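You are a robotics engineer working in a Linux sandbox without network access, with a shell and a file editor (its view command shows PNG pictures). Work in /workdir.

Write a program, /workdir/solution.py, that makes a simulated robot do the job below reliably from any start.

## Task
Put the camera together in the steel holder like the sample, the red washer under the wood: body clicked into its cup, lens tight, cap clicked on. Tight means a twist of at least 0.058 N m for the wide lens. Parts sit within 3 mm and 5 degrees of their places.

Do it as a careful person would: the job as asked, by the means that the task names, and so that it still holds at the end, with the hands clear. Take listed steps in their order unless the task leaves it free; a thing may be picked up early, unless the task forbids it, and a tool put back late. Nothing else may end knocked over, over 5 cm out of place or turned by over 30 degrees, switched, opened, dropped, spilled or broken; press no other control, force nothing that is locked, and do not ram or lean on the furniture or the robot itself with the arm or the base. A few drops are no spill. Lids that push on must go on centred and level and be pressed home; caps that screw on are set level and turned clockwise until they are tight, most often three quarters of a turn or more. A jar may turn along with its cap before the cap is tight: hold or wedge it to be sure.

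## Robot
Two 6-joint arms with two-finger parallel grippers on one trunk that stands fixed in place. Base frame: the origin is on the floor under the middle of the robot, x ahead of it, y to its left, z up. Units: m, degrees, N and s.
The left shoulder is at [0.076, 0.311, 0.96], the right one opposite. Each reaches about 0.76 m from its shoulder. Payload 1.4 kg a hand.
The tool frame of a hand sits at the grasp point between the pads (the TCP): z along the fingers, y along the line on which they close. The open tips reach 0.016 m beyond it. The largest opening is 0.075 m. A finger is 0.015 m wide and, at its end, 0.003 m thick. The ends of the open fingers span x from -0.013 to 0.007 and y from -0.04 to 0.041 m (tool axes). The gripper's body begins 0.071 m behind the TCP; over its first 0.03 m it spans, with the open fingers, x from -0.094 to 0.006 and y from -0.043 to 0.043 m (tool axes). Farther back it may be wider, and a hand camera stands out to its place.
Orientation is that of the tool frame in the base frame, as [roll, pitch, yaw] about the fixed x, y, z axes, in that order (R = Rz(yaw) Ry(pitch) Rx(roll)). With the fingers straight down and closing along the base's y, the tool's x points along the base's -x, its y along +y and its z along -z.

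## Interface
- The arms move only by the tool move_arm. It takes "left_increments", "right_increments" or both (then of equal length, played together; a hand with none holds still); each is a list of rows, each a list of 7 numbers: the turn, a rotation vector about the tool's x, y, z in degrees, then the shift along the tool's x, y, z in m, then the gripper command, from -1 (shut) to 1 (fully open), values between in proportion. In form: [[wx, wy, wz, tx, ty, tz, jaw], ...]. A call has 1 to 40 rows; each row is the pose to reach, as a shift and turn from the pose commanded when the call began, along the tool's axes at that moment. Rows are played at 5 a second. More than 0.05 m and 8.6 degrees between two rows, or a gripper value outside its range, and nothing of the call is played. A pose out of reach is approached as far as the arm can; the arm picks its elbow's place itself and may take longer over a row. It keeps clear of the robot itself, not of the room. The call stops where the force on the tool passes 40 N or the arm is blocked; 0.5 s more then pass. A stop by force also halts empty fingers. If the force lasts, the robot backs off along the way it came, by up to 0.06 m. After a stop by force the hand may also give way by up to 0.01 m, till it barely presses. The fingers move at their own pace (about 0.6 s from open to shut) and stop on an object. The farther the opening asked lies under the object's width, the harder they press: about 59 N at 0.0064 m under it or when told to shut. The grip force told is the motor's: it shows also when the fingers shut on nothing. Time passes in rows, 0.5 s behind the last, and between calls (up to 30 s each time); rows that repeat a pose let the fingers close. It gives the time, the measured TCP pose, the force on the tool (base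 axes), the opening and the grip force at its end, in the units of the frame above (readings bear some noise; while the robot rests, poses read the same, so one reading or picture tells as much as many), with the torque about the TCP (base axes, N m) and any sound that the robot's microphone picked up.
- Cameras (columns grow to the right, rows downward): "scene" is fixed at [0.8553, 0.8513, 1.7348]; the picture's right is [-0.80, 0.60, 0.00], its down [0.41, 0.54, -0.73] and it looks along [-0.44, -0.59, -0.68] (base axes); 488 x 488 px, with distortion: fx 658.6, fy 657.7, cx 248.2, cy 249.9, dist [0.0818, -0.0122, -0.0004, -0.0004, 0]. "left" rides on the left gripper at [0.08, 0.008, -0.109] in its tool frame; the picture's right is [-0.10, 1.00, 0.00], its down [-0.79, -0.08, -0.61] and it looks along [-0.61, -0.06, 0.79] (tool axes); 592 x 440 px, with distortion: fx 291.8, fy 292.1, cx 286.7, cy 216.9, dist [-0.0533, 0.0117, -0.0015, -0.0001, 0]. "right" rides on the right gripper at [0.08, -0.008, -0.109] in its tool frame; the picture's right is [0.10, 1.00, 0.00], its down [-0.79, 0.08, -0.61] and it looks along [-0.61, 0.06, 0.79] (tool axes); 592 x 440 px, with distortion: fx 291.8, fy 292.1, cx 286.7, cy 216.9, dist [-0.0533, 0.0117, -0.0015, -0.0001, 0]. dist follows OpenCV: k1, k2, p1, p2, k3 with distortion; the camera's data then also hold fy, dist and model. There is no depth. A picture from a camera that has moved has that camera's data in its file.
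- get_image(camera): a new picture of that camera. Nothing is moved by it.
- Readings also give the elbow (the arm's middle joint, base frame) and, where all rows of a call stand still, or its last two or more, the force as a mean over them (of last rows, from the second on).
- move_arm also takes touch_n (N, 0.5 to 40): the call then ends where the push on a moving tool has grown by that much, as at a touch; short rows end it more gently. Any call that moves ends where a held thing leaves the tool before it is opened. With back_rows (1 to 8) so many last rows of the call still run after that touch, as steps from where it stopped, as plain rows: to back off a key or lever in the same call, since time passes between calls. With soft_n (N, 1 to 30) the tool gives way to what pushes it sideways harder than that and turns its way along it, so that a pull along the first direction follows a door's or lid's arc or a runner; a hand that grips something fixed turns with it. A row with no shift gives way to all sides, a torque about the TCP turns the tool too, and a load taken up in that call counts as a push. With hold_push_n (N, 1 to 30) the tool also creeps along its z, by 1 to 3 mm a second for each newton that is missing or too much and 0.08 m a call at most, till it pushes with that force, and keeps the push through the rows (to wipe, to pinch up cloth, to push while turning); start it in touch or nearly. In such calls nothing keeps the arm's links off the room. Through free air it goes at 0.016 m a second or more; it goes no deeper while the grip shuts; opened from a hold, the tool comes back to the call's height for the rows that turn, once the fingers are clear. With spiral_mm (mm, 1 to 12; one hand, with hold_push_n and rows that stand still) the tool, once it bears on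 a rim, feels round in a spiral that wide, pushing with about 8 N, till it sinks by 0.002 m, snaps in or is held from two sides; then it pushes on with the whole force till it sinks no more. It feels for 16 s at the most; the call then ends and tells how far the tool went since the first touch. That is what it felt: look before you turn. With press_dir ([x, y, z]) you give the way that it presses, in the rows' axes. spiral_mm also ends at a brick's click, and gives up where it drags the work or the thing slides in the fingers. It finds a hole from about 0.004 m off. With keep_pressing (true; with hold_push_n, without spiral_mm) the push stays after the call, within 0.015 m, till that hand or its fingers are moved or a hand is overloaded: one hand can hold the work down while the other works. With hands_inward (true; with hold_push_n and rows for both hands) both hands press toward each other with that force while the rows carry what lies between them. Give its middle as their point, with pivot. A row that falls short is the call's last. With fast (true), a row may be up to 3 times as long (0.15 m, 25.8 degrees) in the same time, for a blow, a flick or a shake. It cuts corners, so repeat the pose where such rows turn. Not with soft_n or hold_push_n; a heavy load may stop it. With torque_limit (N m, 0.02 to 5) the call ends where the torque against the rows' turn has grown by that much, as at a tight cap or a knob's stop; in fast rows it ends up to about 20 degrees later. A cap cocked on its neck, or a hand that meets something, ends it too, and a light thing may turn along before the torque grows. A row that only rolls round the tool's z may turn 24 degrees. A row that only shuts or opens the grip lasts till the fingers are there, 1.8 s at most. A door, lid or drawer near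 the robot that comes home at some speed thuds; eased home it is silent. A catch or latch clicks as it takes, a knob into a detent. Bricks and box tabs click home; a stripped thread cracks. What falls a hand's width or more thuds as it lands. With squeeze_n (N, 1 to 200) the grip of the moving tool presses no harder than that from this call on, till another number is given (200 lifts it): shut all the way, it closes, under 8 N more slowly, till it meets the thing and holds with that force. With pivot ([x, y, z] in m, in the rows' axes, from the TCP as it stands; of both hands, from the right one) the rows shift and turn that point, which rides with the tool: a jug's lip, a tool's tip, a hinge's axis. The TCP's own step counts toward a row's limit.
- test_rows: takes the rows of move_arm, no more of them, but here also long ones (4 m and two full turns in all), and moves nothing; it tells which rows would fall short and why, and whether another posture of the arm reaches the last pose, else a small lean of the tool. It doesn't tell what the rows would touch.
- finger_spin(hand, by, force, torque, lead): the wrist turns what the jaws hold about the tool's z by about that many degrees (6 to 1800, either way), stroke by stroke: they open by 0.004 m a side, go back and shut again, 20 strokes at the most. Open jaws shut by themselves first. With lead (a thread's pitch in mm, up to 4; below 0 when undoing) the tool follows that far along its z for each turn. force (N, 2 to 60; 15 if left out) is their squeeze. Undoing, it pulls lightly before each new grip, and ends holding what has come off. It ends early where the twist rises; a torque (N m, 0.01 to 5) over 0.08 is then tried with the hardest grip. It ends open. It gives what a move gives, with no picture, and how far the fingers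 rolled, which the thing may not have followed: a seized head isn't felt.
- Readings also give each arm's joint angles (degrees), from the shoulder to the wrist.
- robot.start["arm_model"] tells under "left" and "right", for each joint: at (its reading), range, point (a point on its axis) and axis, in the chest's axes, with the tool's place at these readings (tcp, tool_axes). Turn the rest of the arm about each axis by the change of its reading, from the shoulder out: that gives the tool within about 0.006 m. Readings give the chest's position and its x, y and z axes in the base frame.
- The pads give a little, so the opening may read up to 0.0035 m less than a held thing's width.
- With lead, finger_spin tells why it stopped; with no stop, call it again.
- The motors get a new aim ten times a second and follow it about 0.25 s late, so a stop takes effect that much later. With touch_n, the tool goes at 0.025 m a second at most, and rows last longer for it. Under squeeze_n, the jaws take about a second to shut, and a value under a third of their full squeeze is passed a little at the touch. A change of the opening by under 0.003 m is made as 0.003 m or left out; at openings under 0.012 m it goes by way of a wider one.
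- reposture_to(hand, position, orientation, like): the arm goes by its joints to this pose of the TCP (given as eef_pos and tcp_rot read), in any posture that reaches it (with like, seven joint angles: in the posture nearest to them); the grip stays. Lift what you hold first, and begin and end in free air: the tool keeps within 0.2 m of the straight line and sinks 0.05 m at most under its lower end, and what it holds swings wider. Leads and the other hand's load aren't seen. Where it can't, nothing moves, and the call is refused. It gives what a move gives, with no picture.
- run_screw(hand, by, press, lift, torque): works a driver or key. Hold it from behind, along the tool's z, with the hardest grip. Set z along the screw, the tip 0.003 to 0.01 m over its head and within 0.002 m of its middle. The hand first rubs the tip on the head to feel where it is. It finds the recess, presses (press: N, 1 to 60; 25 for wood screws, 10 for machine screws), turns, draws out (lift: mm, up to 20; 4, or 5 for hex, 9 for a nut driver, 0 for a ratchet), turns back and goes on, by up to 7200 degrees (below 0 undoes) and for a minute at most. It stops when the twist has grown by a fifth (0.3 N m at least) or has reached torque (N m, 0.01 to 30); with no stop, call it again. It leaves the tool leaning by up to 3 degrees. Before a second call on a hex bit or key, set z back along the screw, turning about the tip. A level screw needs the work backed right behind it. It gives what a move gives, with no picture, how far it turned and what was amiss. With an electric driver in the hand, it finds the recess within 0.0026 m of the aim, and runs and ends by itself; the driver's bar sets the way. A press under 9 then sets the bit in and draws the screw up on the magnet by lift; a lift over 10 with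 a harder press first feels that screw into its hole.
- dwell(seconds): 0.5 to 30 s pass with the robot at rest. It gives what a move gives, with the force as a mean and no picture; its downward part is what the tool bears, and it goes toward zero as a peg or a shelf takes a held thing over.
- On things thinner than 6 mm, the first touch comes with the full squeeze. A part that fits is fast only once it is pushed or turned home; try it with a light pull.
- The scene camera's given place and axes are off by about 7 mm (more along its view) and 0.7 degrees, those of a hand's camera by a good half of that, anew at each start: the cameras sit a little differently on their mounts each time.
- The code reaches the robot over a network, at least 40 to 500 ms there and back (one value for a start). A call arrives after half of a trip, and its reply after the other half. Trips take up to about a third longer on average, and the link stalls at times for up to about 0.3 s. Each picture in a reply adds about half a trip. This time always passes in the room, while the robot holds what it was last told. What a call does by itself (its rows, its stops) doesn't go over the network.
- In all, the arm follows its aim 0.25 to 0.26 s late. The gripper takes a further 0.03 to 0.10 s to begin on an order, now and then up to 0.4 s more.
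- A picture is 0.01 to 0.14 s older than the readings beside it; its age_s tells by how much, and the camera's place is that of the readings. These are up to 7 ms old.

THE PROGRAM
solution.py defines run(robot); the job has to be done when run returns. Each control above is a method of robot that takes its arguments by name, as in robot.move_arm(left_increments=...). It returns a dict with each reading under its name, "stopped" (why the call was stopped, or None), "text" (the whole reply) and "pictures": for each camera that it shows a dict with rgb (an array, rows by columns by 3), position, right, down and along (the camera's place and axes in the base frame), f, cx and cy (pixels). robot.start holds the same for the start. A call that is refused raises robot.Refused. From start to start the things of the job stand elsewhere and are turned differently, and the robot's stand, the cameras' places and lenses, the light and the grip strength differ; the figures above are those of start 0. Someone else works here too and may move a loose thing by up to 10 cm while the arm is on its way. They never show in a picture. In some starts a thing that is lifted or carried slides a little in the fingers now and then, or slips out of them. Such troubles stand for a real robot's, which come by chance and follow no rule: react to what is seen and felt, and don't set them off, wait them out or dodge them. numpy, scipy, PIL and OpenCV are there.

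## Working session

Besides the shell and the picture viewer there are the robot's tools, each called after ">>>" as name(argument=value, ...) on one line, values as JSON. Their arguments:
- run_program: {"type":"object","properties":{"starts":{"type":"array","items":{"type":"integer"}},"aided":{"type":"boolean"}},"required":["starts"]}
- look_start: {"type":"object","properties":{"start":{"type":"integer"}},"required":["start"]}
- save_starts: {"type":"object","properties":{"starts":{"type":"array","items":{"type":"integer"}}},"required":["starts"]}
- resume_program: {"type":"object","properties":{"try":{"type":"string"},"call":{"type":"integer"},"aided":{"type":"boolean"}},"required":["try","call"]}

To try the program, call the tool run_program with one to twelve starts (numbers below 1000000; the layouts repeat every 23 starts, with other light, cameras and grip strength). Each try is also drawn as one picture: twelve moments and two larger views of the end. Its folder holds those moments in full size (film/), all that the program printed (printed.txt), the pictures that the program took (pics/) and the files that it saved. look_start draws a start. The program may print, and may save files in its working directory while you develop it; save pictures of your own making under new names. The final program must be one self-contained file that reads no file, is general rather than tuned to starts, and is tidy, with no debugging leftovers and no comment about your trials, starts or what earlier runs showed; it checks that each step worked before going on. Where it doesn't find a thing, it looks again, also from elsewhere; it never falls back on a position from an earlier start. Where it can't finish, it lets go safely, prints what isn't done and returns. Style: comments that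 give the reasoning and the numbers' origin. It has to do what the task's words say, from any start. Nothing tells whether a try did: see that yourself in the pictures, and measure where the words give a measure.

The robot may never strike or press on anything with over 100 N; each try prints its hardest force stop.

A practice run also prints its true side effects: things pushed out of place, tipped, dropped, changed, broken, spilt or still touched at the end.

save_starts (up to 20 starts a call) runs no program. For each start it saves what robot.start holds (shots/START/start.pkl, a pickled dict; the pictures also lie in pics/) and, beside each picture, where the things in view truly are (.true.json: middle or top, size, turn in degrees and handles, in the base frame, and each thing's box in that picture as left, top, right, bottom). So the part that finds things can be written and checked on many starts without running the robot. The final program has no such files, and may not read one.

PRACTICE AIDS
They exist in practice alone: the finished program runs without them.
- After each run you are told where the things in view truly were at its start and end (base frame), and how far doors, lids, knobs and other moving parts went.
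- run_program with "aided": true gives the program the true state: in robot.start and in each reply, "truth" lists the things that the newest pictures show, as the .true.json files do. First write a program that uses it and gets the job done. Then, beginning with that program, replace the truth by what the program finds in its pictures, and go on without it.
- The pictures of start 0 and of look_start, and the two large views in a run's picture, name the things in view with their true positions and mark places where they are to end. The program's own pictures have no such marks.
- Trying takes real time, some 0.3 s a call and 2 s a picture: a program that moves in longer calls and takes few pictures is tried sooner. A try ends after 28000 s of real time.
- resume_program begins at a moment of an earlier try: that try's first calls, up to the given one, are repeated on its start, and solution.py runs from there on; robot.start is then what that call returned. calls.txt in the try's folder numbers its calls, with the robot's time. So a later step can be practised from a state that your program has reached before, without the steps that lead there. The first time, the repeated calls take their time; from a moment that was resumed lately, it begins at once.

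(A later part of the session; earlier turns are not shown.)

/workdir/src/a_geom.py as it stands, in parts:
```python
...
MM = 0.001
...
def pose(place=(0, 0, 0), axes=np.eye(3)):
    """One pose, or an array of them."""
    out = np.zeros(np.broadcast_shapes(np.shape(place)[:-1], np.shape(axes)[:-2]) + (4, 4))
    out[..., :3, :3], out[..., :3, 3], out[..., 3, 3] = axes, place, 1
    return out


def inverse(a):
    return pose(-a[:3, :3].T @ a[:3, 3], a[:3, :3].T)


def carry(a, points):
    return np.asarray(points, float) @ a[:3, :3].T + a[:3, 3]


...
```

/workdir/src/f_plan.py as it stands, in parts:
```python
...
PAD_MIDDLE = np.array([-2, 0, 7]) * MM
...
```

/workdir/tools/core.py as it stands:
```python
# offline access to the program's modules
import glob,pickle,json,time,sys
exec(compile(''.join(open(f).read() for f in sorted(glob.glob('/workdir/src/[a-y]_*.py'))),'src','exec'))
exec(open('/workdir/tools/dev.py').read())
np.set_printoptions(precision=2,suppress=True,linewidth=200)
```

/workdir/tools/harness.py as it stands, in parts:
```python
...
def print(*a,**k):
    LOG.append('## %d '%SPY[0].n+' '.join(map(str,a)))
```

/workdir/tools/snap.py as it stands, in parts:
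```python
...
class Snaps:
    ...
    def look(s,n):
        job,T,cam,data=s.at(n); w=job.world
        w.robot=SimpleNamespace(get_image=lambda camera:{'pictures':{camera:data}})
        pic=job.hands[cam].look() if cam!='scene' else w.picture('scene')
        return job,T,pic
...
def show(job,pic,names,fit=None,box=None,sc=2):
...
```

```bash
cd /workdir; cat src/e_find.py; cat tools/harness.py tools/full.py tools/build.sh tools/f.sh tools/sm.sh
```

```text
# ---------------------------------------------------------------- finding things

def find_board(world, picture):
    """Looks for the white board on the brown table, anywhere in front of the robot. True if it is found."""
    cell, corner = 4 * MM, np.array([0.1, -0.75])
    x, y = np.meshgrid(corner[0] + cell * np.arange(225), corner[1] + cell * np.arange(375), indexing="ij")
    local = carry(inverse(world.pose(picture.camera)), np.c_[x.ravel(), y.ravel(), np.full(x.size, BOARD_HEIGHT)])
    colour = picture.sample(picture.project(local).reshape(*x.shape, 2))
    # Red less blue, over brightness: about 0 on the board and 0.6 on the table.
    brown = np.clip(colour[..., 1] / (colour[..., 0] + 20) / 0.2 - 1.2, -1, 1) * picture.shows(local).reshape(x.shape)
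    u, v = np.meshgrid(*2 * [cell * np.arange(-88, 89)], indexing="ij")
    seeds = []
    for yaw in range(-21, 22, 3):
        inside = np.abs(np.stack([u, v], -1) @ about_z(yaw)[:2, :2]) - SHAPES["board"][0].high[:2]
        rim = np.sign(inside.max(-1)) * (np.abs(inside.max(-1)) < 16 * MM)
        match = cv2.matchTemplate(brown.astype(np.float32), rim.astype(np.float32), cv2.TM_CCORR)
        at = corner + cell * (np.array(np.unravel_index(match.argmax(), match.shape)) + 88)
        seeds.append((match.max(), pose([*at, BOARD_HEIGHT], about_z(yaw))))
    world.put("board", None, max(seeds, key=lambda seed: seed[0])[1], spread_of([20, 20, 1], [0.1, 0.1, 2.5]))
    for name, (x, y) in FIXTURES.items():
        world.put(name, "board", pose([x * MM, y * MM, 0]), spread_of([2, 2, 0.1], [0.05, 0.05, 1]), local=True)
    if world.fit(picture, ["board", *FIXTURES], 0.35):
        return True
    for name in ("board", *FIXTURES):
        world.forget(name)
    return False


# The paints' colours against the board's white, as logarithms of brightness, red over blue and green over both:
# mean and scatter of pixels sampled from hand and scene pictures under several lights.
TINTS = {"dark": [(-1.5, 0, -0.03), (0.38, 0.2, 0.1)], "white": [(-0.25, -0.02, 0), (0.33, 0.12, 0.05)],
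         "table": [(-0.55, 0.64, 0.04), (0.3, 0.14, 0.045)], "wood": [(-1.1, 0.78, -0.045), (0.33, 0.15, 0.045)],
         "blue": [(-0.85, -1.15, -0.08), (0.5, 0.33, 0.12)], "red": [(-1.1, 1.4, -0.6), (0.5, 0.35, 0.2)],
         "brass": [(-0.45, 1.2, 0.32), (0.6, 0.3, 0.13)]}
# Paints of known things that could pass for a part's paint, in the shade at least.
LOOKALIKES = {"dark": ("dark", "black", "steel"), "wood": ("wood", "pale"), "brass": ("brass", "pale"),
              "blue": ("blue",), "red": ("red",)}

# How far a first match may be off (mm, degrees), for a part that lies level and for one tipped over an edge.
LYING, TIPPED = spread_of([4, 4, 0.5], [1, 1, 10]), spread_of([4, 4, 2], [6, 6, 10])


def paint_shares(world, picture):
    """For each paint, how likely each pixel is to show it."""
    if picture.shares is None:
        camera, scene = world.pose(picture.camera), world.scene()
        points = carry(world.pose("board"), [(x, y, 0) for x in np.arange(-0.11, 0.12, 0.01) for y in np.arange(-0.28, 0.29, 0.01)])
        points = points[picture.shows(carry(inverse(camera), points))]
        bare = [scene[i][1].paint == "white" for i in cast(scene, camera[:3, 3], unit(points - camera[:3, 3]))[1]]
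        if sum(bare) > 40 or picture.camera not in world.whites:
            u, v = np.round(picture.project(carry(inverse(camera), points[bare]))).astype(int).T
            colours = picture.rgb[v, u] if sum(bare) > 40 else picture.rgb.reshape(-1, 3)
            world.whites[picture.camera] = np.median(colours[colours.sum(1) >= np.median(colours.sum(1))], axis=0)
        smooth = cv2.GaussianBlur(picture.rgb.astype(np.float32), (0, 0), 0.9)
        tint = (np.log((smooth + 8) / (world.whites[picture.camera] + 8)) @ OPPONENT.T).astype(np.float32)
        # Black holes count as dark, and glare as white.
        tint[..., 0] = np.clip(tint[..., 0], -1.6, 0)
        odds = {paint: np.exp(-0.5 * (((tint - np.float32(mean)) / np.float32(scatter)) ** 2).sum(2)) / float(np.prod(scatter))
                for paint, (mean, scatter) in TINTS.items()}
        total = sum(odds.values()) + 0.02
        picture.shares = {paint: value / total for paint, value in odds.items()}
    return picture.shares


def likeness(world, picture, name):
    """How well the colours bear out a part's pose: the share of its paint where it should show, less the share
    close around it. Also gives how much of the part is in sight, and how much of its surroundings."""
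    camera, paint = world.pose(picture.camera), SHAPES[name][0].paint
    local = carry(inverse(camera) @ world.pose(name), HULLS[name])
    if not picture.shows(local).any() or local[:, 2].min() < 0.02:
        return 0, 0, 0
    low, high = picture.project(local).min(0), picture.project(local).max(0)
    step = max(np.sqrt(np.prod(high - low)) / 36, 1)
    pixels = np.stack(np.meshgrid(*[np.arange(a - 5 * step, b + 5 * step, step) for a, b in zip(low, high)]), -1)
    local, shape, scene = picture.rays(pixels.reshape(-1, 2)), pixels.shape[:2], world.scene()
    rays, shown = local @ camera[:3, :3].T, picture.shows(local).reshape(shape)
    whole = (cast([entry for entry in scene if entry[0] == name], camera[:3, 3], rays)[1] >= 0).reshape(shape)
    first = cast(scene, camera[:3, 3], rays)[1].reshape(shape)
    seen = shown & (np.array([entry[0] for entry in scene] + [""])[first] == name)
    paints = np.array([entry[1].paint for entry in scene] + ["table"])[first]
    near, far = (cv2.dilate(whole.astype(np.uint8), np.ones((size, size), np.uint8)) > 0 for size in (3, 9))
    inside, around = seen & (paints != "steel"), shown & far & ~near & ~np.isin(paints, LOOKALIKES[paint])
    shares = paint_shares(world, picture)
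    own = picture.sample(pixels, shares[paint])
    # Wood where the board should be gives away the wood's own hole, which looks much like the lens.
    odd = np.maximum(own, picture.sample(pixels, shares["wood"]) * (paints == "white"))
    fit = own[inside].sum() / (inside.sum() + 3) - odd[around].sum() / (around.sum() + 3)
    return fit, seen.sum() / (whole.sum() + 1), shown[far & ~near].sum() / ((far & ~near).sum() + 1)


def judged(world, picture, name, tries=2):
    """A part's fit to a picture, not yet adopted, with the sum of what edges and colours say for it as its worth:
    1.2 to 1.7 for a part in plain view, and under 0.9 for most false matches."""
    fit, before = world.trial(picture, [name], tries), world.state
    if fit is None:
        return SimpleNamespace(worth=0, score=0, in_sight=0, framed=0)
    world.state = fit.state
    fit.colour, fit.in_sight, fit.framed = likeness(world, picture, name)
    fit.worth, world.state = fit.score + fit.colour, before
    return fit


def best_of(world, picture, name, parent, starts, whole):
    """Tries a part at some poses on a parent, each with its spread and a bonus, and gives the best match.
    With whole, a part that is cut off by the picture's edge or the gripper counts less: it could be any length."""
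    best = SimpleNamespace(worth=0)
    for where, spread, bonus in starts:
        world.put(name, parent, where, spread, local=True)
        fit = judged(world, picture, name)
        worth = fit.worth + bonus - whole * (2 * max(0.9 - fit.framed, 0) + max(0.7 - fit.in_sight, 0))
        if fit.score and worth > best.worth:
            best = SimpleNamespace(worth=worth, where=fit.state[name], spread=spread)
        world.forget(name)
    return best


def settled(name, where):
    """How a part that is set down level at where (board's frame) may come to rest: on the board, tipped over its
    edge or on the table beside it. Near the bounds between these, both ways are given."""
    hull, half, drop = carry(where, HULLS[name]), SHAPES["board"][0].high[:2], BOARD_HEIGHT - TABLE_HEIGHT
    axis = np.argmax(np.abs(hull[:, :2].mean(0)) - half)
    outward = np.eye(3)[axis] * np.sign(hull[:, axis].mean())
    beyond, edge = hull @ outward - half[axis], half[axis] * outward
    ways = [where] if beyond.mean() < 6 * MM else []
    if beyond.min() > -8 * MM:
        ways.append(shifted(where, -drop * UP))
    if beyond.mean() > -6 * MM and beyond.min() < 0:
        tips = [pose(edge, turn(np.cross(UP, outward) * angle * DEG)) @ pose(-edge) for angle in range(1, 31)]
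        ways.append(next((tip for tip in tips if carry(tip, hull)[:, 2].min() < -drop), tips[-1]) @ where)
    return ways


def guesses(world, picture, name):
    """Poses on the board (best first) at which a part's silhouette covers a patch of its paint."""
    paint, board = SHAPES[name][0].paint, world.pose("board")
    view = inverse(world.pose(picture.camera)) @ board
    eye = inverse(view)[:3, 3]

    def silhouette(canvas, point_sets, corner=0):
        for points in point_sets:
            if (carry(view, points)[:, 2] > 0.02).all():
                pixels = picture.project(carry(view, points)) - corner
                cv2.fillConvexPoly(canvas, cv2.convexHull(np.round(8 * pixels).astype(np.int32)), 1, shift=3)
        return canvas

    def spot(pixel, height):
        ray = picture.rays(pixel)[0] @ view[:3, :3]
        return eye + ray * (height - eye[2]) / min(ray[2], -0.05)

    known = [carry(inverse(board) @ frame, solid.hull) for _, solid, frame in world.scene([name]) if solid.paint in LOOKALIKES[paint]]
    blind = cv2.dilate(silhouette(picture.hidden.copy(), known), np.ones((5, 5), np.uint8)) > 0
    evidence = np.where(blind, 0, 2 * paint_shares(world, picture)[paint] - 1).astype(np.float32)
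    patches = cv2.morphologyEx((evidence > 0).astype(np.uint8), cv2.MORPH_OPEN, np.ones((3, 3), np.uint8))
    _, _, boxes, middles = cv2.connectedComponentsWithStats(patches)
    found, reach = [], np.linalg.norm(np.ptp(HULLS[name], axis=0))
    for (x, y, width, height, area), middle in zip(boxes[1:], middles[1:]):
        place = spot(middle, 10 * MM)
        scale = picture.focal[0] / np.linalg.norm(place - eye)
        # Parts lie on the board or, when moved or let fall, up to some 12 cm beside it.
        # From beyond 0.45 m the smaller ones are under 20 px wide, too few to tell how they lie.
        if (np.abs(place[:2]) > [0.25, 0.43]).any() or area < 0.04 * (reach * scale) ** 2 or np.linalg.norm(place - eye) > 0.45:
            continue
        size = int(reach * scale * 0.8) + 6
        window = np.pad(evidence, size)[y:y + height + 2 * size + 1, x:x + width + 2 * size + 1]
        for rest, cost in resting_poses(name):
            centre = carry(rest, HULLS[name]).mean(0)
            where = shifted(rest, spot(middle, centre[2]) - centre)
            inside = silhouette(np.zeros((2 * size + 1,) * 2, np.uint8),
                                [carry(where @ solid.frame, solid.hull) for solid in SHAPES[name]], middle - size)
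            around = cv2.dilate(inside, np.ones((2 * int(3 * MM * scale) + 3,) * 2, np.uint8)) - inside
            match = cv2.matchTemplate(window, np.float32(inside / (inside.sum() + 1) - around / (around.sum() + 1)), cv2.TM_CCORR)
            best = np.array(np.unravel_index(match.argmax(), match.shape))[::-1] + [x, y]
            found.append((match.max() / 2 - 0.02 * cost, shifted(rest, spot(best, centre[2]) - centre)))
    return [where for match, where in sorted(found, key=lambda f: -f[0]) if match > 0.25]


def best_match(world, picture, name):
    starts, tried = [], []
    for guess in guesses(world, picture, name):
        hull = carry(guess, HULLS[name])
        if len(tried) < 4 and all(np.linalg.norm(hull[:, None] - other, axis=2).min(1).max() > 9 * MM for other in tried):
            tried.append(hull)
            for where in settled(name, guess):
                level = where[2, :3] @ guess[2, :3] > 0.9999
                starts.append((where, LYING if level else TIPPED, 0.05 * level))
            # One view can't tell a ring on its post from one lying just behind it, which the post rules out.
            if name in POSTS and np.linalg.norm(guess[:2, 3] - np.array(POSTS[name]) * MM) < 25 * MM:
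                starts.append((pose(np.array([*POSTS[name], POST_HEIGHT]) * MM), spread_of([1.5, 1.5, 0.5], [1, 1, 1]), 0.3))
    return best_of(world, picture, name, "board", starts, whole=True)


def search(world, picture, names, least):
    """Looks for loose parts in a picture and adds those found to the world. The dark parts resemble each other,
    so the best match is always taken first, and its pixels are then spoken for."""
    missing, best = list(names), {}
    while missing:
        best.update({name: best_match(world, picture, name) for name in missing if name not in best})
        name = max(missing, key=lambda n: best[n].worth)
        if best[name].worth < least:
            return
        world.put(name, "board", best[name].where, best[name].spread, local=True)
        world.fit(picture, [name])
        missing.remove(name)
        best = {other: match for other, match in best.items()
                if name != "wood" and SHAPES[other][0].paint != SHAPES[name][0].paint}


def review(world, picture, names, least=1.15):
    """Corrects the loose parts that are in plain view, and looks anew for those that aren't where they were."""
    for name in [name for name in names if name in world.state]:
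        if likeness(world, picture, name)[1] > 0.7:
            world.doubt(name, spread_of([1.5, 1.5, 0.2], [0.5, 0.5, 2]))
            fit = judged(world, picture, name)
            if fit.worth > 0.9:
                world.adopt(fit)
            elif fit.worth < 0.7:
                world.forget(name)
    search(world, picture, [name for name in names if name not in world.state], least)


def cup_is_reversed(world, picture):
    """The cup's outline is the same both ways round, but its three white rings lie nearer to its closed end."""
    view = inverse(world.pose(picture.camera)) @ world.pose("cup")
    angles = (heading(inverse(view)[:3, 3]) + np.arange(-50, 51, 5)) * DEG
    heights, radius, length = np.arange(0, 35.6, 0.25), SHAPES["cup"][0].r, SHAPES["cup"][0].high[2] / MM
    points = carry(view, [(radius * np.cos(a), radius * np.sin(a), z * MM) for z in heights for a in angles])
    bright = np.log(picture.sample(picture.project(points).reshape(len(heights), -1, 2))[..., 0] + 8)
    ridge = bright - np.maximum(np.roll(bright, 7, 0), np.roll(bright, -7, 0))
    shown = picture.shows(points).reshape(ridge.shape)
    ridge = np.clip((ridge * shown).sum(1) / (shown.sum(1) + 1), 0, 0.1)
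    same, other = (max(np.interp(rings + shift, heights, ridge).sum() for shift in np.arange(-1.5, 1.6, 0.25))
                   for rings in (CUP_RINGS, length - CUP_RINGS))
    return other - same

# ================= development harness
import pickle, traceback, io
SNAP=True
np.set_printoptions(precision=1,suppress=True,linewidth=200)
LIMIT=1100
class Limit(Exception): pass
class Spy:
    def __init__(s,robot):
        s.r=robot; s.start=robot.start; s.Refused=robot.Refused; s.log=[]; s.T=true_poses(robot.start.get('truth')); s.n=0; s.job=None; s.limit=LIMIT; s.snaps=[]
    def __getattr__(s,name):
        def call(**k):
            if s.n>=s.limit: raise Limit()
            out=getattr(s.r,name)(**k); s.n+=1
            s.T.update(true_poses(out.get('truth')))
            for p in out['pictures'].values():
                s.pic=p
                if s.job and SNAP:
                    b=io.BytesIO(); _P(b).dump((s.job,s.T,s.n,None)); s.snaps.append((s.n,k.get('camera'),{a:v for a,v in p.items() if a!='rgb'},b.getvalue()))
            s.log.append((name,k,{a:b for a,b in out.items() if a!='pictures'},{h:a.command for h,a in s.job.world.arms.items()} if s.job else None))
            for l in out['text'].split('\n'):
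                if 'reach' in l or 'stopped' in l or 'short' in l or 'heard' in l:
                    LOG.append('   !%d %s'%(s.n,l[:160]))

            return out
        return call
def rel(T,a,b='holder'):
    r=inverse(T[b])@T[a]
    return '%s %s t%.0f y%.0f'%(a,' '.join('%.1f'%v for v in r[:3,3]*1e3),angle_between(r[:3,2],UP),heading(r[:3,0]))
def est(job,a,b='holder'):
    return rel({a:job.world.pose(a),b:job.world.pose(b)},a,b)
LOG=[]
def trace(kind,*a):
    r=SPY[0]; job=r.job; w=job.world
    def f(x):
        if isinstance(x,SimpleNamespace):
            d=x.__dict__
            if 'final' in d: return '%s %s c%.1f w%.0f take(h%.0f l%.0f) put(h%.0f l%.0f)'%(x.side,'final' if x.final else 'relay',x.cost,x.width*1e3,heading(x.take[:3,2]),angle_between(x.take[:3,2],-UP),heading(x.put[:3,2]),angle_between(x.put[:3,2],-UP))
            return '['+' '.join('%s%.2f'%(k[0],d[k]) for k in ('worth','score','in_sight') if k in d)+']'
        if isinstance(x,float): return '%.1f'%x
        if isinstance(x,np.ndarray) and x.shape==(6,): return str(np.r_[x[:3]*1e3,x[3:]/DEG])
        return str(x)[:60]
    t='%d %s %s'%(r.n,kind,' '.join(map(f,a)))
    n=a[0] if a and isinstance(a[0],str) else 'lens' if kind in('stroke','lens') else None
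    if n in r.T and 'holder' in r.T and kind!='plan':
        t+=' T:'+rel(r.T,n)[len(n):]+(' E:'+est(job,n)[len(n):] if n in w.state else '')
    LOG.append(t)
SPY=[]
class _P(pickle.Pickler):
    def persistent_id(s,o):
        if isinstance(o,Spy): return 'spy'
        if isinstance(o,type) and globals().get(o.__name__) is o and o.__module__==Spy.__module__: return o.__name__
class _U(pickle.Unpickler):
    def persistent_load(s,k): return s.spy if k=='spy' else globals()[k]
def save(job,r,tag):
    with open('ck_%s_%d.pkl'%(tag,r.n),'wb') as f: _P(f).dump((job,r.T,r.n,r.__dict__.get('extra')))
def restore(spy):
    import io,base64,zlib
    u=_U(io.BytesIO(zlib.decompress(base64.b64decode(CHECKPOINT)))); u.spy=spy
    job,spy.T,spy.n,spy.extra=u.load(); return job
def run(robot):
    spy=Spy(robot); SPY.append(spy); job=restore(spy) if 'CHECKPOINT' in globals() else Job(spy); spy.job=job
    try: body(job,spy)
    except Exception as e: LOG.append(traceback.format_exc(limit=-4)); _print('CRASH',repr(e)[:100])
    finally: pickle.dump(spy.log,open('log.pkl','wb')); pickle.dump(spy.snaps,open('snaps.pkl','wb')); open('trace.txt','w').write('\n'.join(LOG)+'\n')
import sys
_print=print
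def print(*a,**k):
    LOG.append('## %d '%SPY[0].n+' '.join(map(str,a)))

def body(job,r):
    try:
        if 'board' not in job.world.state: job.survey(); save(job,r,'survey')
        for n in SEATS:
            if n in job.done: continue
            job.install(n); save(job,r,n)
    except (Stuck,Lost) as e: print('STUCK',e)
    job.withdraw()
    if r.T:
        r.get_image(camera='scene')
        for n in SEATS: LOG.append('END '+rel(r.T,n))
    _print('done',len(job.done),'calls',r.n,'lost',sum(l.startswith('##') for l in LOG))
#!/bin/bash
# build.sh            -> the final program;  build.sh body.py [checkpoint.pkl] -> development program
cd /workdir
if [ -z "$1" ]; then cat src/[a-z]_*.py > solution.py; else cat src/[a-y]_*.py tools/dev.py tools/harness.py "$1" > solution.py; fi
if [ -n "$2" ]; then python3 -c "import sys,zlib,base64; print('\nCHECKPOINT=%r'%base64.b64encode(zlib.compress(open(sys.argv[1],'rb').read())).decode())" "$2" >> solution.py; fi
python3 -m py_compile solution.py && wc -l solution.py
f () 
{ 
    awk -v a=$2 -v b=$3 '{n=($1=="##")?$2:$1; sub(/!/,"",n)} n+0>=a && n+0<=b' runs/$1/trace.txt | sed -E 's/ s0\.[0-9]+//g; s/ i[01]\.[0-9]+//g' | cut -c1-135
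}
#!/bin/bash
# summary of a batch: sm.sh 030
for d in /workdir/runs/$1_start*; do echo "== $(basename $d)"; grep -E '^##|^END|Traceback|Error' $d/trace.txt | grep -v '^## [0-9]*    !' | cut -c1-${2:-90} | awk '/^END/{printf "%s | ",substr($0,5); e=1; next} {print} END{if(e)print ""}'
awk '$2=="gate"{k=$3 $4; if(!(k in c))o[++n]=k; c[k]++} $2=="plan"{p=p" "$3"@"$1} END{for(i=1;i<=n;i++) if(c[o[i]]>1) printf "%s:%d ",o[i],c[o[i]]; print "|"p}' $d/trace.txt; done
```

```bash
cd /workdir; . tools/f.sh; f 031_start7 85 125; echo ...; f 031_start7 180 470
```

```text
85 held cup [w1.53] [w1.44] T: -0.2 -0.2 21.0 t1 y140 E: -0.3 0.2 22.0 t1 y2
85 gate cup 24.3 22.0 T: -0.2 -0.2 21.0 t1 y140 E: -0.3 0.2 22.0 t1 y2
89 inspect cup [w1.62] [0.  0.4 0.1 0.  0.  0. ] T: 0.0 0.0 12.0 t0 y139 E: 0.0 0.4 12.1 t0 y0
89 plan body left final c4.1 w22 take(h51 l37) put(h-20 l65)
94 take body [w1.37] T: -24.3 151.4 18.8 t97 y-70 E: -23.1 152.3 19.1 t96 y-70
96 take body [w1.39] T: -24.3 151.4 18.8 t97 y-70 E: -21.9 150.3 19.0 t96 y-70
98 take body [w1.35] T: -24.3 151.4 18.8 t97 y-70 E: -21.2 149.1 18.9 t96 y-70
## 102 body: the fingers didn't close on the body
105 plan body left final c4.9 w22 take(h51 l37) put(h-20 l65)
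107 take body [w0.89] T: -23.3 150.4 18.8 t97 y-82 E: -21.1 148.6 18.8 t96 y-70
## 107 body: the body lies otherwise than was thought
110 plan body right relay c7.9 w22 take(h15 l26) put(h105 l27)
115 take body [w1.25] T: -23.3 150.4 18.8 t97 y-82 E: -23.4 151.0 18.8 t97 y-75
117 take body [w1.33] T: -23.3 150.4 18.8 t97 y-82 E: -23.5 151.0 18.8 t96 y-82
119 take body [w1.25] T: -23.3 150.4 18.8 t97 y-82 E: -23.8 150.6 18.9 t96 y-82
122 held body [w1.53] [w1.40] T: -24.3 150.4 40.8 t97 y-82 E: -25.0 150.4 40.8 t95 y98
125 held body [w1.49] [w1.38] T: -125.1 43.7 42.5 t98 y15 E: -125.8 42.3 42.8 t96 y-165
...
182 take washer [w0.00] T: -115.0 205.0 7.0 t0 y-90 E: -115.1 205.8 7.0 t1 y-0
## 182 washer: the washer isn't where it was
187 plan washer right final c1.6 w38 take(h7 l50) put(h75 l50)
189 take washer [w0.00] T: -115.0 205.0 7.0 t0 y-90 E: -114.4 205.5 7.2 t0 y-0
## 189 washer: the washer isn't where it was
194 plan washer right final c1.6 w38 take(h82 l50) put(h75 l50)
196 take washer [w1.63] T: -115.0 205.0 7.0 t0 y-90 E: -114.8 205.5 7.1 t0 y-0
198 take washer [w1.53] T: -115.0 205.0 7.0 t0 y-90 E: -114.8 205.7 7.2 t1 y-0
200 take washer [w1.42] T: -115.0 205.0 7.0 t0 y-90 E: -115.4 205.8 7.1 t1 y-0
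204 held washer [w0.99] [w1.38] T: -114.8 204.0 31.0 t5 y-89 E: -115.5 202.1 31.9 t4 y82
205 watch 78.2 -18.2
209 held washer [w2.13] [w1.78] [w2.24] T: 1.2 -1.0 116.0 t6 y-97 E: 1.0 -0.1 116.1 t4 y75
212 held washer [w2.58] [w2.40] [w2.46] T: 1.1 -0.0 108.0 t2 y-96 E: 0.5 -0.0 107.7 t1 y75
215 held washer [w2.33] [w2.16] [w2.46] T: -0.9 -1.0 100.0 t2 y-96 E: -1.1 -0.5 100.6 t2 y75
## 215 washer: the washer has slid in the fingers
219 inspect washer [w1.52] [  3.1  -0.6  27.2 -17.9 -21.5  -0. ] T: 1.0 -0.0 82.3 t29 y-91 E: 0.4 3.2 80.7 t28 y-4
219 plan washer right final c1.8 w38 take(h65 l61) put(h15 l35)
223 take washer [w1.61] T: 1.0 -0.0 82.3 t29 y-91 E: 0.5 3.3 80.7 t28 y-4
225 take washer [w1.52] T: 1.0 -0.0 82.3 t29 y-91 E: 0.7 3.3 81.7 t29 y-5
227 take washer [w1.41] T: 1.0 -0.0 82.3 t29 y-91 E: 0.1 1.9 82.3 t29 y-4
231 held washer [w1.33] [w1.24] T: -1.0 -1.0 106.3 t29 y-91 E: -1.2 0.7 107.1 t30 y78
232 watch 18.1 -68.1
236 held washer [w2.61] [w2.41] [w2.44] T: -1.0 1.0 112.0 t1 y-154 E: 0.7 1.1 112.1 t2 y15
239 held washer [w2.57] [w2.34] [w2.52] T: -3.0 -0.0 99.0 t1 y-154 E: -1.8 0.1 98.3 t1 y15
239 gate washer 104 98.3 T: -3.0 -0.0 99.0 t1 y-154 E: -1.8 0.1 98.3 t1 y15
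248 held washer [w1.80] [w1.98] [w1.98] T: -1.0 1.0 91.0 t1 y-154 E: 4.2 2.6 88.6 t2 y15
253 held washer [w2.11] [w1.86] [w1.87] T: -4.0 -2.0 94.0 t1 y-154 E: 1.9 0.3 90.9 t0 y15
## 253 washer: the washer has slid in the fingers
257 inspect washer [w1.53] [  1.4  -4.1  25.6 -13.6 -18.7   0.1] T: 0.4 -0.8 82.2 t26 y-155 E: 3.8 1.4 79.1 t23 y-2
257 plan washer right final c1.8 w38 take(h27 l54) put(h22 l35)
261 take washer [w1.60] T: 0.4 -0.8 82.2 t26 y-155 E: 3.9 1.5 79.1 t23 y-3
263 take washer [w1.58] T: 0.4 -0.8 82.2 t26 y-155 E: 4.2 2.3 80.8 t26 y-3
265 take washer [w1.57] T: 0.4 -0.8 82.2 t26 y-155 E: 2.9 1.5 81.8 t26 y-4
269 held washer [w1.33] [w1.26] T: -1.6 -0.8 107.2 t26 y-154 E: 0.9 1.2 107.7 t27 y11
270 watch 25.3 -68.2
274 held washer [w2.68] [w2.50] [w2.57] T: -3.0 -2.0 111.0 t1 y-144 E: -2.1 -1.3 111.2 t1 y22
277 held washer [w2.73] [w2.51] [w2.53] T: -2.0 -0.0 107.0 t1 y-145 E: -1.0 -0.1 106.8 t1 y22
280 held washer [w2.69] [w2.47] [w2.56] T: 0.0 -0.0 107.0 t1 y-145 E: 0.6 0.7 106.4 t1 y21
283 held washer [w2.62] [w2.43] [w2.62] T: -1.0 -0.0 100.0 t1 y-145 E: 0.1 0.2 99.6 t1 y21
283 gate washer 104 99.6 T: -1.0 -0.0 100.0 t1 y-145 E: 0.1 0.2 99.6 t1 y21
287 held washer [w2.57] [w2.31] [w2.63] T: 0.0 1.0 92.0 t0 y-146 E: 0.9 1.3 91.4 t0 y21
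293 held washer [w2.51] [w2.25] [w2.69] T: -1.0 0.0 90.0 t0 y-145 E: -0.1 0.0 89.5 t1 y21
300 held washer [w2.31] [w2.11] [w2.33] T: 1.0 1.0 93.0 t1 y-144 E: 1.6 1.2 91.4 t1 y21
308 held washer [w2.22] [w2.10] [w2.04] T: 0.0 -0.1 93.0 t2 y-144 E: 2.7 1.2 91.6 t2 y21
315 held washer [w2.14] [w2.00] [w1.97] T: -2.0 -1.0 93.0 t1 y-144 E: 1.9 1.1 91.4 t2 y21
318 held washer [w2.14] [w1.90] [w2.07] T: -2.0 -1.0 88.0 t1 y-144 E: 2.1 1.0 86.3 t1 y21
318 gate washer 87.5 86.3 T: -2.0 -1.0 88.0 t1 y-144 E: 2.1 1.0 86.3 t1 y21
321 held washer [w2.13] [w1.92] [w2.03] T: -2.0 -1.0 88.0 t1 y-144 E: 2.4 1.2 86.2 t1 y21
321 gate washer 87.5 86.2 T: -2.0 -1.0 88.0 t1 y-144 E: 2.4 1.2 86.2 t1 y21
324 held washer [w2.16] [w1.95] [w1.95] T: -2.0 -1.0 93.0 t1 y-144 E: 3.5 1.5 91.2 t2 y21
327 held washer [w2.27] [w2.06] [w1.94] T: -4.0 -2.0 93.0 t0 y-145 E: 0.9 0.6 90.9 t1 y21
330 held washer [w2.19] [w1.90] [w1.98] T: -4.0 -2.0 89.0 t0 y-145 E: 1.5 1.0 86.5 t1 y21
330 gate washer 87.5 86.5 T: -4.0 -2.0 89.0 t0 y-145 E: 1.5 1.0 86.5 t1 y21
333 held washer [w2.15] [w1.87] [w1.99] T: -3.0 -1.0 88.0 t0 y-145 E: 2.8 1.6 86.1 t1 y21
333 gate washer 87.5 86.1 T: -3.0 -1.0 88.0 t0 y-145 E: 2.8 1.6 86.1 t1 y21
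336 held washer [w2.20] [w2.00] [w2.18] T: -3.0 -1.0 93.0 t1 y-145 E: 3.3 1.7 90.7 t3 y21
342 held washer [w2.14] [w1.96] [w1.91] T: -5.0 -2.0 93.0 t1 y-144 E: 1.4 0.6 91.1 t1 y21
345 held washer [w2.11] [w1.90] [w1.92] T: -4.0 -2.0 89.0 t1 y-144 E: 2.5 1.0 86.1 t1 y21
## 345 washer: the washer has slid in the fingers
349 inspect washer [w1.46] [  1.   -1.9  27.2 -23.1 -15.8  -0.2] T: 0.6 -1.8 82.3 t29 y-142 E: 1.8 1.0 81.2 t28 y-4
349 plan washer right final c1.9 w38 take(h36 l78) put(h82 l50)
353 take washer [w1.52] T: 0.6 -1.8 82.3 t29 y-142 E: 1.7 1.1 81.2 t28 y-4
355 take washer [w1.48] T: 0.6 -1.8 82.3 t29 y-142 E: 1.2 1.3 82.5 t29 y-3
357 take washer [w1.19] T: 0.6 -1.8 82.3 t29 y-142 E: 0.4 0.2 82.6 t29 y-2
360 held washer [w1.36] [w1.26] T: 0.6 -1.8 109.3 t30 y-141 E: 1.0 -0.6 110.0 t29 y38
361 watch 85.2 -8.2
365 held washer [w2.66] [w2.43] [w2.51] T: 1.1 1.0 117.0 t2 y-97 E: 0.3 0.4 118.1 t1 y83
368 held washer [w2.72] [w2.54] [w2.59] T: 1.0 1.0 110.0 t1 y-97 E: 0.8 -0.6 110.5 t0 y83
371 held washer [w2.48] [w2.26] [w2.32] T: -2.0 -0.0 101.0 t1 y-97 E: -1.9 -1.1 101.6 t1 y83
371 gate washer 104 101.6 T: -2.0 -0.0 101.0 t1 y-97 E: -1.9 -1.1 101.6 t1 y83
374 held washer [w2.60] [w2.38] [w2.42] T: 2.0 1.0 91.0 t1 y-97 E: 1.4 0.9 91.0 t1 y82
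377 held washer [w2.56] [w2.30] [w2.40] T: 1.0 1.0 90.0 t1 y-98 E: 0.6 0.5 90.9 t1 y82
381 held washer [w2.58] [w2.29] [w2.51] T: 1.0 1.0 90.0 t1 y-97 E: 1.2 0.5 90.8 t1 y82
384 held washer [w2.53] [w2.14] [w2.11] T: 0.0 -0.0 84.0 t1 y-97 E: -0.3 0.4 84.9 t1 y82
384 gate washer 87.5 84.9 T: 0.0 -0.0 84.0 t1 y-97 E: -0.3 0.4 84.9 t1 y82
388 inspect washer [w1.61] [-0.1  0.  -0.6  0.   0.  -0. ] T: 0.0 0.0 53.0 t0 y-97 E: 0.0 -0.5 53.9 t0 y0
388 plan wood right final c1.6 w50 take(h90 l51) put(h90 l50)
392 take wood [w1.15] T: -193.7 146.5 -2.2 t11 y9 E: -192.4 158.4 -1.4 t10 y9
394 take wood [w1.24] T: -193.7 146.5 -2.2 t11 y9 E: -194.6 154.7 -2.8 t11 y10
396 take wood [w0.76] T: -193.7 146.5 -2.2 t11 y9 E: -195.3 153.7 -2.3 t11 y9
400 held wood [w1.19] [w1.52] T: -192.7 146.5 22.8 t11 y9 E: -193.9 147.3 23.4 t11 y-171
## 400 wood: the wood has slid in the fingers
402 plan wood right final c1.4 w50 take(h89 l49) put(h90 l50)
403 watch 94.0 1.8
   !405 left hand out of reach, approached as far as the arm can: row 18 (row 18: the arm would meet the other arm; short by 0.011 m an
## 405 wood: out of reach
407 plan wood right final c1.4 w50 take(h89 l50) put(h90 l50)
410 watch 92.3 1.8
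   !412 left hand out of reach, approached as far as the arm can: row 17 (row 17: the arm would meet the other arm; short by 0.004 m an
## 412 wood: out of reach
414 plan wood right final c1.4 w50 take(h90 l50) put(h90 l50)
417 watch 92.7 1.8
   !419 left hand out of reach, approached as far as the arm can: row 18 (row 18: the arm would meet the other arm; short by 0.022 m an
## 419 wood: out of reach
421 plan wood right final c1.4 w50 take(h90 l50) put(h90 l50)
424 watch 92.0 1.8
   !426 left hand out of reach, approached as far as the arm can: row 18 (row 18: the arm would meet the other arm; short by 0.024 m an
## 426 wood: out of reach
428 plan wood right final c1.4 w50 take(h90 l50) put(h90 l50)
431 watch 92.9 1.8
   !433 left hand out of reach, approached as far as the arm can: row 17 (row 17: the arm would meet the other arm; short by 0.006 m an
## 433 wood: out of reach
435 plan wood right final c1.4 w50 take(h90 l50) put(h90 l50)
438 watch 92.3 1.8
   !440 left hand out of reach, approached as far as the arm can: row 18 (row 18: the arm would meet the other arm; short by 0.022 m an
## 440 wood: out of reach
442 plan wood right final c1.4 w50 take(h90 l50) put(h90 l50)
445 watch 92.2 1.8
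449 held wood [w3.32] [w3.12] [w3.10] T: -2.0 0.0 111.5 t0 y0 E: -2.8 -0.2 111.8 t0 y180
454 held wood [w3.26] [w3.07] [w3.08] T: 1.0 0.0 106.5 t0 y0 E: 0.6 -0.3 106.6 t0 y-180
457 held wood [w3.35] [w3.15] [w3.15] T: -1.7 -1.0 98.5 t1 y-0 E: -2.6 -0.9 98.8 t1 y-180
457 gate wood 104 98.8 T: -1.7 -1.0 98.5 t1 y-0 E: -2.6 -0.9 98.8 t1 y-180
460 held wood [w3.33] [w3.13] [w3.14] T: 0.0 0.0 91.5 t0 y0 E: 0.1 0.5 91.9 t0 y-180
463 held wood [w3.34] [w3.14] [w3.14] T: 1.0 0.0 91.5 t0 y0 E: 0.5 0.4 91.8 t1 y-179
466 held wood [w3.28] [w3.07] [w3.09] T: -1.0 0.0 85.5 t0 y0 E: -1.3 0.1 85.6 t0 y-179
466 gate wood 87.5 85.6 T: -1.0 0.0 85.5 t0 y0 E: -1.3 0.1 85.6 t0 y-179
469 held wood [w3.25] [w3.05] [w3.07] T: 1.3 0.0 77.5 t1 y-0 E: 0.3 0.2 77.5 t0 y-180
```

```bash
cd /workdir; cat tools/v.py tools/snap.py tools/t6.py; export OMP_NUM_THREADS=1; python3 tools/v.py 031_start7 body 94 96 98; cp view/a.png view/b.png; python3 tools/v.py 031_start7 washer 182 189 196
```

```text
# v.py RUN name call call ... : pictures with the outline of the estimate before the fit
exec(open('/workdir/tools/snap.py').read())
S=Snaps(sys.argv[1]); name=sys.argv[2]; ims=[]
for n in map(int,sys.argv[3:]):
    job,T,pic=S.look(n); w=job.world
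    if name in w.state:
        f=judged(w,pic,name); print(n,pic.camera,'w%.2f s%.2f i%.2f'%(f.worth,f.score,f.in_sight),'T',rel(T,name) if name in T else '','E',est(job,name))
        c=pic.project(carry(inverse(w.pose(pic.camera))@w.pose(name),HULLS[name])).mean(0)
    else: f=None; c=pic.project(carry(inverse(w.pose(pic.camera)),[T[name][:3,3]]))[0]
    ims.append(show(job,pic,[name] if f else ['holder'],f,np.r_[c-[75,65],c+[75,65]],sc=2.6))
sheet(ims,min(len(ims),3))
# load a run's snapshots: S=Snaps('026_start3'); job,T,pic=S.at(call)
exec(open('/workdir/tools/core.py').read())
exec(open('/workdir/src/h_job.py').read()) if 'Job' not in globals() else None
import io,os
class _U(pickle.Unpickler):
    def persistent_load(s,k): return None if k=='spy' else globals()[k]
class Snaps:
    def __init__(s,run):
        s.d='/workdir/runs/'+run; s.S=pickle.load(open(s.d+'/snaps.pkl','rb'))
        f=sorted((x for x in os.listdir(s.d+'/pics') if x.endswith('.png')),key=lambda x:int(x.split('_')[0]))
        s.files=f[len(f)-len(s.S):]; s.calls=[x[0] for x in s.S]
    def at(s,n):
        i=s.calls.index(n); _,cam,data,b=s.S[i]
        assert cam in s.files[i],(cam,s.files[i])
        job,T,_,_=_U(io.BytesIO(b)).load()
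        data=dict(data,rgb=cv2.imread(s.d+'/pics/'+s.files[i])[...,::-1])
        return job,T,cam,data
    def look(s,n):
        job,T,cam,data=s.at(n); w=job.world
        w.robot=SimpleNamespace(get_image=lambda camera:{'pictures':{camera:data}})
        pic=job.hands[cam].look() if cam!='scene' else w.picture('scene')
        return job,T,pic
def rel(T,a,b='holder'):
    r=inverse(T[b])@T[a]
    return '%s %s t%.1f y%.0f'%(a,' '.join('%.1f'%v for v in r[:3,3]*1e3),angle_between(r[:3,2],UP),heading(r[:3,0]))
def est(job,a,b='holder'): return rel({a:job.world.pose(a),b:job.world.pose(b)},a,b)
def show(job,pic,names,fit=None,box=None,sc=2):
    w=job.world
    o=fit.outline if fit is not None and hasattr(fit,'outline') else w.outline(pic,names)
    im=draw(pic,o,fit.trust if fit is not None and hasattr(fit,'trust') else None,sc=sc)
    m=cv2.resize(pic.hidden,None,fx=sc,fy=sc,interpolation=cv2.INTER_NEAREST); im[cv2.morphologyEx(m,cv2.MORPH_GRADIENT,np.ones((2,2),np.uint8))>0]=(255,255,0)
    if box is None:
        c=o.pixels.mean(0); box=np.r_[c-[140,100],c+[140,100]]
    x0,y0,x1,y1=(np.array(box)*sc).astype(int); im=np.pad(im,((400,400),(400,400),(0,0)))[y0+400:y0+400+int(round((box[3]-box[1])*sc)),x0+400:x0+400+int(round((box[2]-box[0])*sc))]
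    return np.ascontiguousarray(im[::-1,::-1])
def sheet(ims,cols,out='/workdir/view/a.png'):
    ims=list(ims)+[np.zeros_like(ims[0])]*(-len(ims)%cols)
    cv2.imwrite(out,np.vstack([np.hstack(ims[i:i+cols]) for i in range(0,len(ims),cols)]))
# replay sight_held on logged picture pairs:  t6.py RUN [part]
exec(open('/workdir/tools/snap.py').read())
acc=[]
def trace(k,n,*a): acc[:]=a
def replay(run,parts):
    S=Snaps(run); out=[]
    for i,n in enumerate(S.calls):
        job,T,cam,data=S.at(n)
        h=job.hand
        if not h.held or cam!=h.side or (parts and h.held not in parts) or job.other().parked or n+1 not in S.calls: continue
        _,T2,cam2,data2=S.at(n+1)
        if cam2==cam: continue
        D={cam:data,cam2:data2}; job.world.robot=SimpleNamespace(get_image=lambda camera:{'pictures':{camera:D[camera]}})
        t=time.time()
        try: job.sight_held()
        except Lost as e: print(n,e); continue
        w=job.world; e=inverse(w.pose('holder'))@w.pose(h.held); r=inverse(T2['holder'])@T2[h.held]
        out.append((h.held,n,np.r_[(e-r)[:3,3]*1e3,angle_between(e[:3,2],UP),angle_between(r[:3,2],UP)],[a.worth for a in acc],time.time()-t))
    return out
if __name__=='__main__':
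    out=replay(sys.argv[1],[a for a in sys.argv[2:] if a in SEATS])
    for p in SEATS:
        o=[x for x in out if x[0]==p]
        if o:
            E=np.array([x[2] for x in o]); print(p,len(o),'mean',E[:,:3].mean(0),'sd',E[:,:3].std(0),'slid',sum(np.argmax(x[3])>0 for x in o),'t%.1f'%np.mean([x[4] for x in o]))
            if '-v' in sys.argv:
                for x in o: print('   ',x[1],x[2],np.array(x[3]))
94 left camera w1.33 s0.65 i1.00 T body -24.3 151.4 18.8 t97.0 y-70 E body -23.2 152.4 19.1 t96.5 y-70
96 left camera w1.31 s0.61 i1.00 T body -24.3 151.4 18.8 t97.0 y-70 E body -21.9 150.3 19.0 t96.4 y-70
98 left camera w1.34 s0.65 i1.00 T body -24.3 151.4 18.8 t97.0 y-70 E body -21.2 149.1 18.9 t96.3 y-70
182 right camera w0.00 s0.00 i0.00 T washer -115.0 205.0 7.0 t0.0 y-90 E washer -115.1 205.8 7.0 t0.6 y-0
189 right camera w0.00 s0.00 i0.00 T washer -115.0 205.0 7.0 t0.0 y-90 E washer -114.4 205.5 7.2 t0.3 y-0
196 right camera w1.63 s0.76 i0.87 T washer -115.0 205.0 7.0 t0.0 y-90 E washer -114.8 205.5 7.1 t0.2 y-0
```

View /workdir/view/b.png

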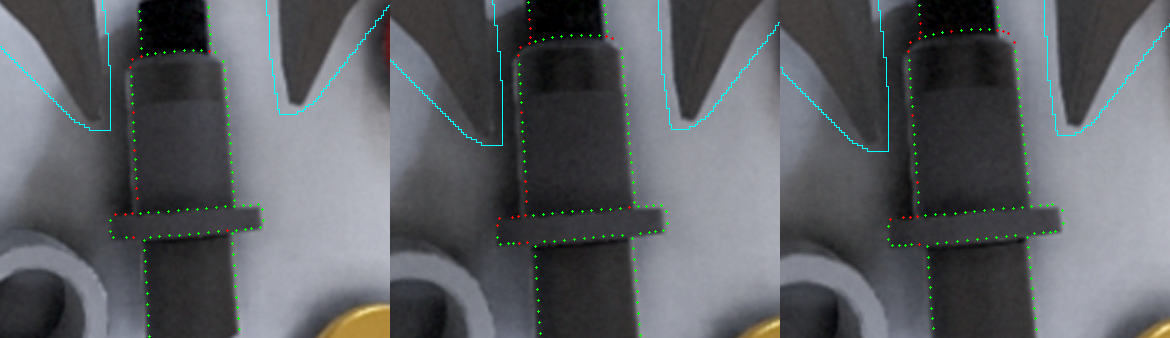

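View /workdir/view/a.png

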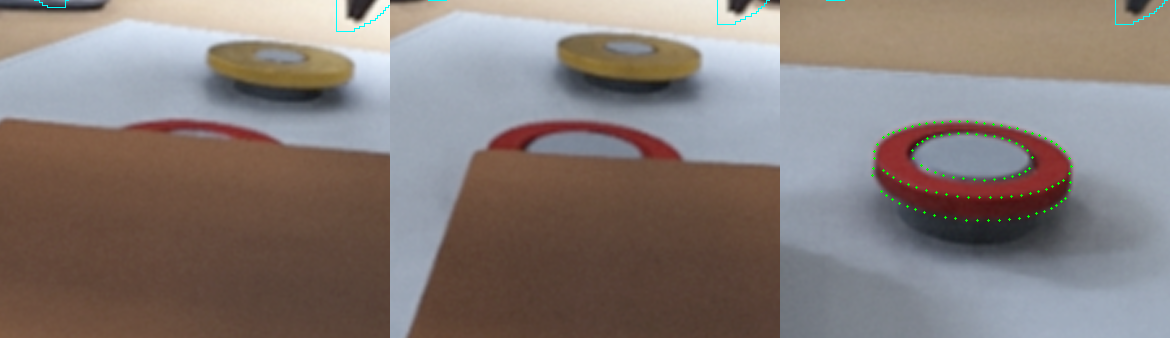

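```bash
cd /workdir; export OMP_NUM_THREADS=1; cat tools/lg.py; python3 tools/lg.py 031_start7 97 104; python3 tools/v.py 031_start7 washer 238 239 247 248 314 315
```

```text
# lg.py run from to : compact list of calls
import pickle,sys,numpy as np
L=pickle.load(open('/workdir/runs/%s/log.pkl'%sys.argv[1],'rb'))
n0=0
import os,re
t=open('/workdir/runs/%s/trace.txt'%sys.argv[1]).read()
if len(sys.argv)>4: n0=int(sys.argv[4])
for i,(n,k,o,c) in enumerate(L):
    i+=1+n0
    if not int(sys.argv[2])<=i<=int(sys.argv[3]): continue
    if n=='get_image': print(i,'pic',k['camera']); continue
    s=k.get('hand') or ('left' if 'left_increments' in k else 'right')
    rows=k.get(s+'_increments',[])
    print(i,n[:4],s[0],len(rows),'jaw%.2f'%rows[-1][6] if rows else '',{a:b for a,b in k.items() if a in('squeeze_n','torque_limit')} or '','w%.1f'%(o[s+'_width']*1e3),'g%.0f'%o[s+'_gripper_force'],np.round(np.array(o[s+'_eef_pos'])*1e3,1),o[s+'_joint angles'],(o['stopped'] or '')[:60])
97 move l 12 jaw-0.04  w36.0 g1 [479.8  36.7 794.8] [47.5, 60.4, 0.0, 69.6, 54.8, 126.5, -112.9] 
98 pic left
99 move l 14 jaw-0.04  w36.3 g1 [482.6  36.9 796.6] [47.5, 60.8, 0.0, 68.9, 55.0, 127.7, -112.6] 
100 move l 15 jaw-0.04  w36.0 g0 [482.3  37.5 796.2] [47.5, 61.2, 0.0, 68.4, 55.5, 127.8, -112.3] 
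101 move l 15 jaw-0.04  w36.0 g1 [482.5  37.7 796.5] [47.5, 61.2, 0.0, 68.2, 55.8, 127.8, -112.3] 
102 move l 2 jaw-1.00 {'squeeze_n': 50} w0.0 g40 [479.4  43.5 801.9] [47.5, 61.0, 0.0, 67.9, 58.7, 128.9, -112.5] 
103 move l 2 jaw-1.00  w0.0 g41 [479.4  43.5 801.9] [47.5, 61.0, 0.0, 67.9, 58.6, 128.9, -112.5] 
104 move l 2 jaw-0.81  w6.3 g2 [481.2  40.2 800.7] [47.5, 61.0, 0.0, 67.9, 57.4, 128.4, -112.5] 
238 right camera w1.32 s0.58 i0.76 T washer -3.0 -0.0 99.0 t1.0 y-154 E washer -1.7 0.1 98.4 t1.0 y15
239 left camera w1.24 s0.54 i0.38 T washer -3.0 -0.0 99.0 t1.0 y-154 E washer -2.1 0.0 98.6 t1.1 y15
247 right camera w1.39 s0.56 i0.68 T washer -1.0 1.0 91.0 t1.0 y-154 E washer -0.2 1.3 90.5 t0.6 y15
248 left camera w0.42 s0.23 i0.36 T washer -1.0 1.0 91.0 t1.0 y-154 E washer 0.0 1.4 90.4 t0.7 y15
314 right camera w1.37 s0.50 i0.70 T washer -2.0 -1.0 93.0 t1.0 y-144 E washer 1.1 0.7 91.6 t1.3 y22
315 left camera w0.76 s0.32 i0.46 T washer -2.0 -1.0 93.0 t1.0 y-144 E washer 1.2 0.7 91.6 t1.3 y22
```

View /workdir/view/a.png

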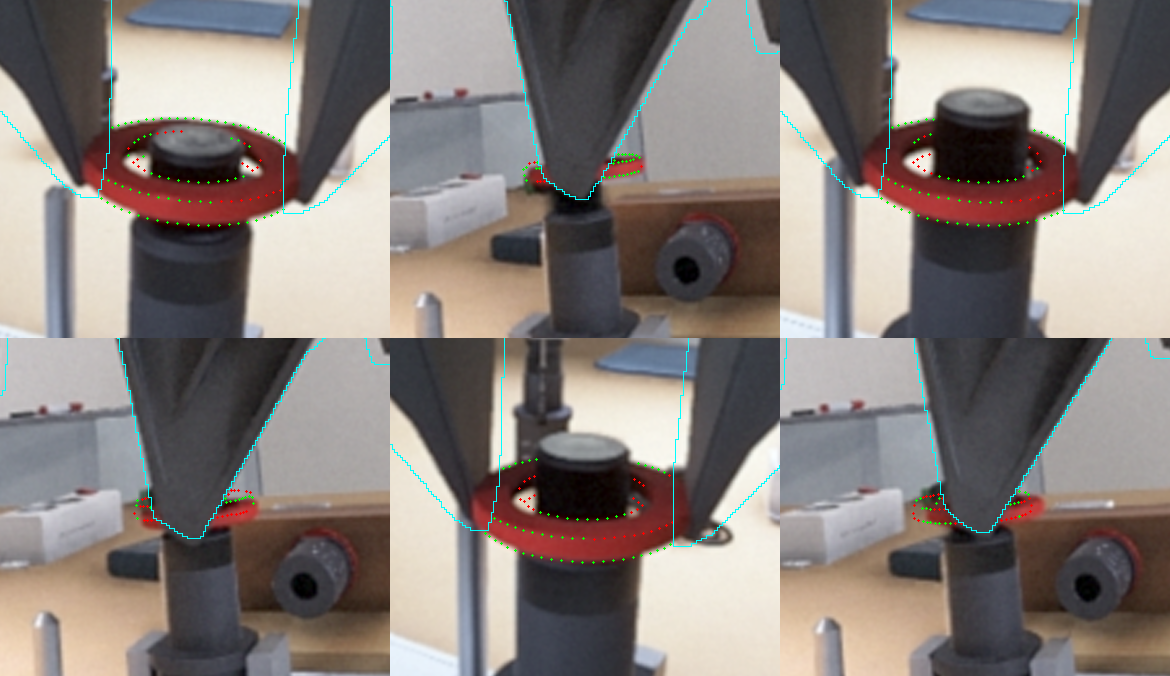

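```bash
cd /workdir; export OMP_NUM_THREADS=1; cat > /tmp/a.py <<'E'
exec(open('/workdir/tools/snap.py').read())
S=Snaps('031_start7')
for n in (94,96,98,107):
    job,T,pic=S.look(n); w=job.world
    t=w.pose('left'); b=inverse(t)@w.pose('body')
    print(n,'tool',t[:3,3]*1e3,'read',w.arms['left'].read[:3,3]*1e3,'board z',w.pose('board')[2,3]*1e3,'body in tool',b[:3,3]*1e3,b[:3,2].round(2),'pad on body',carry(inverse(b),PAD_MIDDLE)*1e3, 'tip z',(carry(t,np.array([[7,0,16],[-4.5,0,16]])*MM)[:,2]-w.pose('board')[2,3])*1e3)
    print('  err',w.state['left'][:6],w.state['left'][-3:]*1e3,'mount',w.state['left camera'][:3,3]*1e3)
job,T,pic=S.look(98)
cv2.imwrite('/workdir/view/a.png',show(job,pic,['board','holder','body'],None,[0,0,592,440],sc=1.8))
E
python3 /tmp/a.py
```

```text
94 tool [482.62  26.74 812.05] read [474.9  28.4 817.4] board z 757.939242648212 body in tool [33.4   1.15 64.06] [-0.91 -0.01 -0.42] pad on body [11.86 35.03 56.06] tip z [44.72 39.06]
  err [ 0.24 -0.2  -5.    5.51 -0.18 -2.29] [  2.04  -1.36 -24.64] mount [  82.34    3.26 -109.  ]
96 tool [485.67  32.25 794.47] read [478.1  36.7 799.9] board z 757.9220372018013 body in tool [39.33  1.35 45.8 ] [-0.91 -0.   -0.42] pad on body [ 5.05 17.05 53.85] tip z [27.18 21.52]
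  err [ 0.31 -0.04 -5.16  5.59 -0.09 -2.21] [  1.72  -1.72 -24.17] mount [  82.36    3.53 -109.  ]
98 tool [487.37  32.43 789.27] read [479.8  36.7 794.8] board z 757.9093916783488 body in tool [40.62  0.3  41.12] [-0.9   0.   -0.43] pad on body [ 3.85 11.84 53.16] tip z [22.08 16.37]
  err [ 0.33  0.04 -5.21  5.64 -0.03 -2.2 ] [  1.61  -2.03 -23.87] mount [  82.37    3.68 -109.  ]
107 tool [484.36  21.86 810.32] read [479.7  23.8 815.7] board z 757.8897621606336 body in tool [34.93  0.16 63.43] [-0.91  0.   -0.42] pad on body [12.03 33.74 57.14] tip z [43.01 37.4 ]
  err [ 0.29  0.21 -5.38  5.72 -0.05 -2.12] [  1.09  -1.39 -23.56] mount [  82.36    3.57 -108.98]
```

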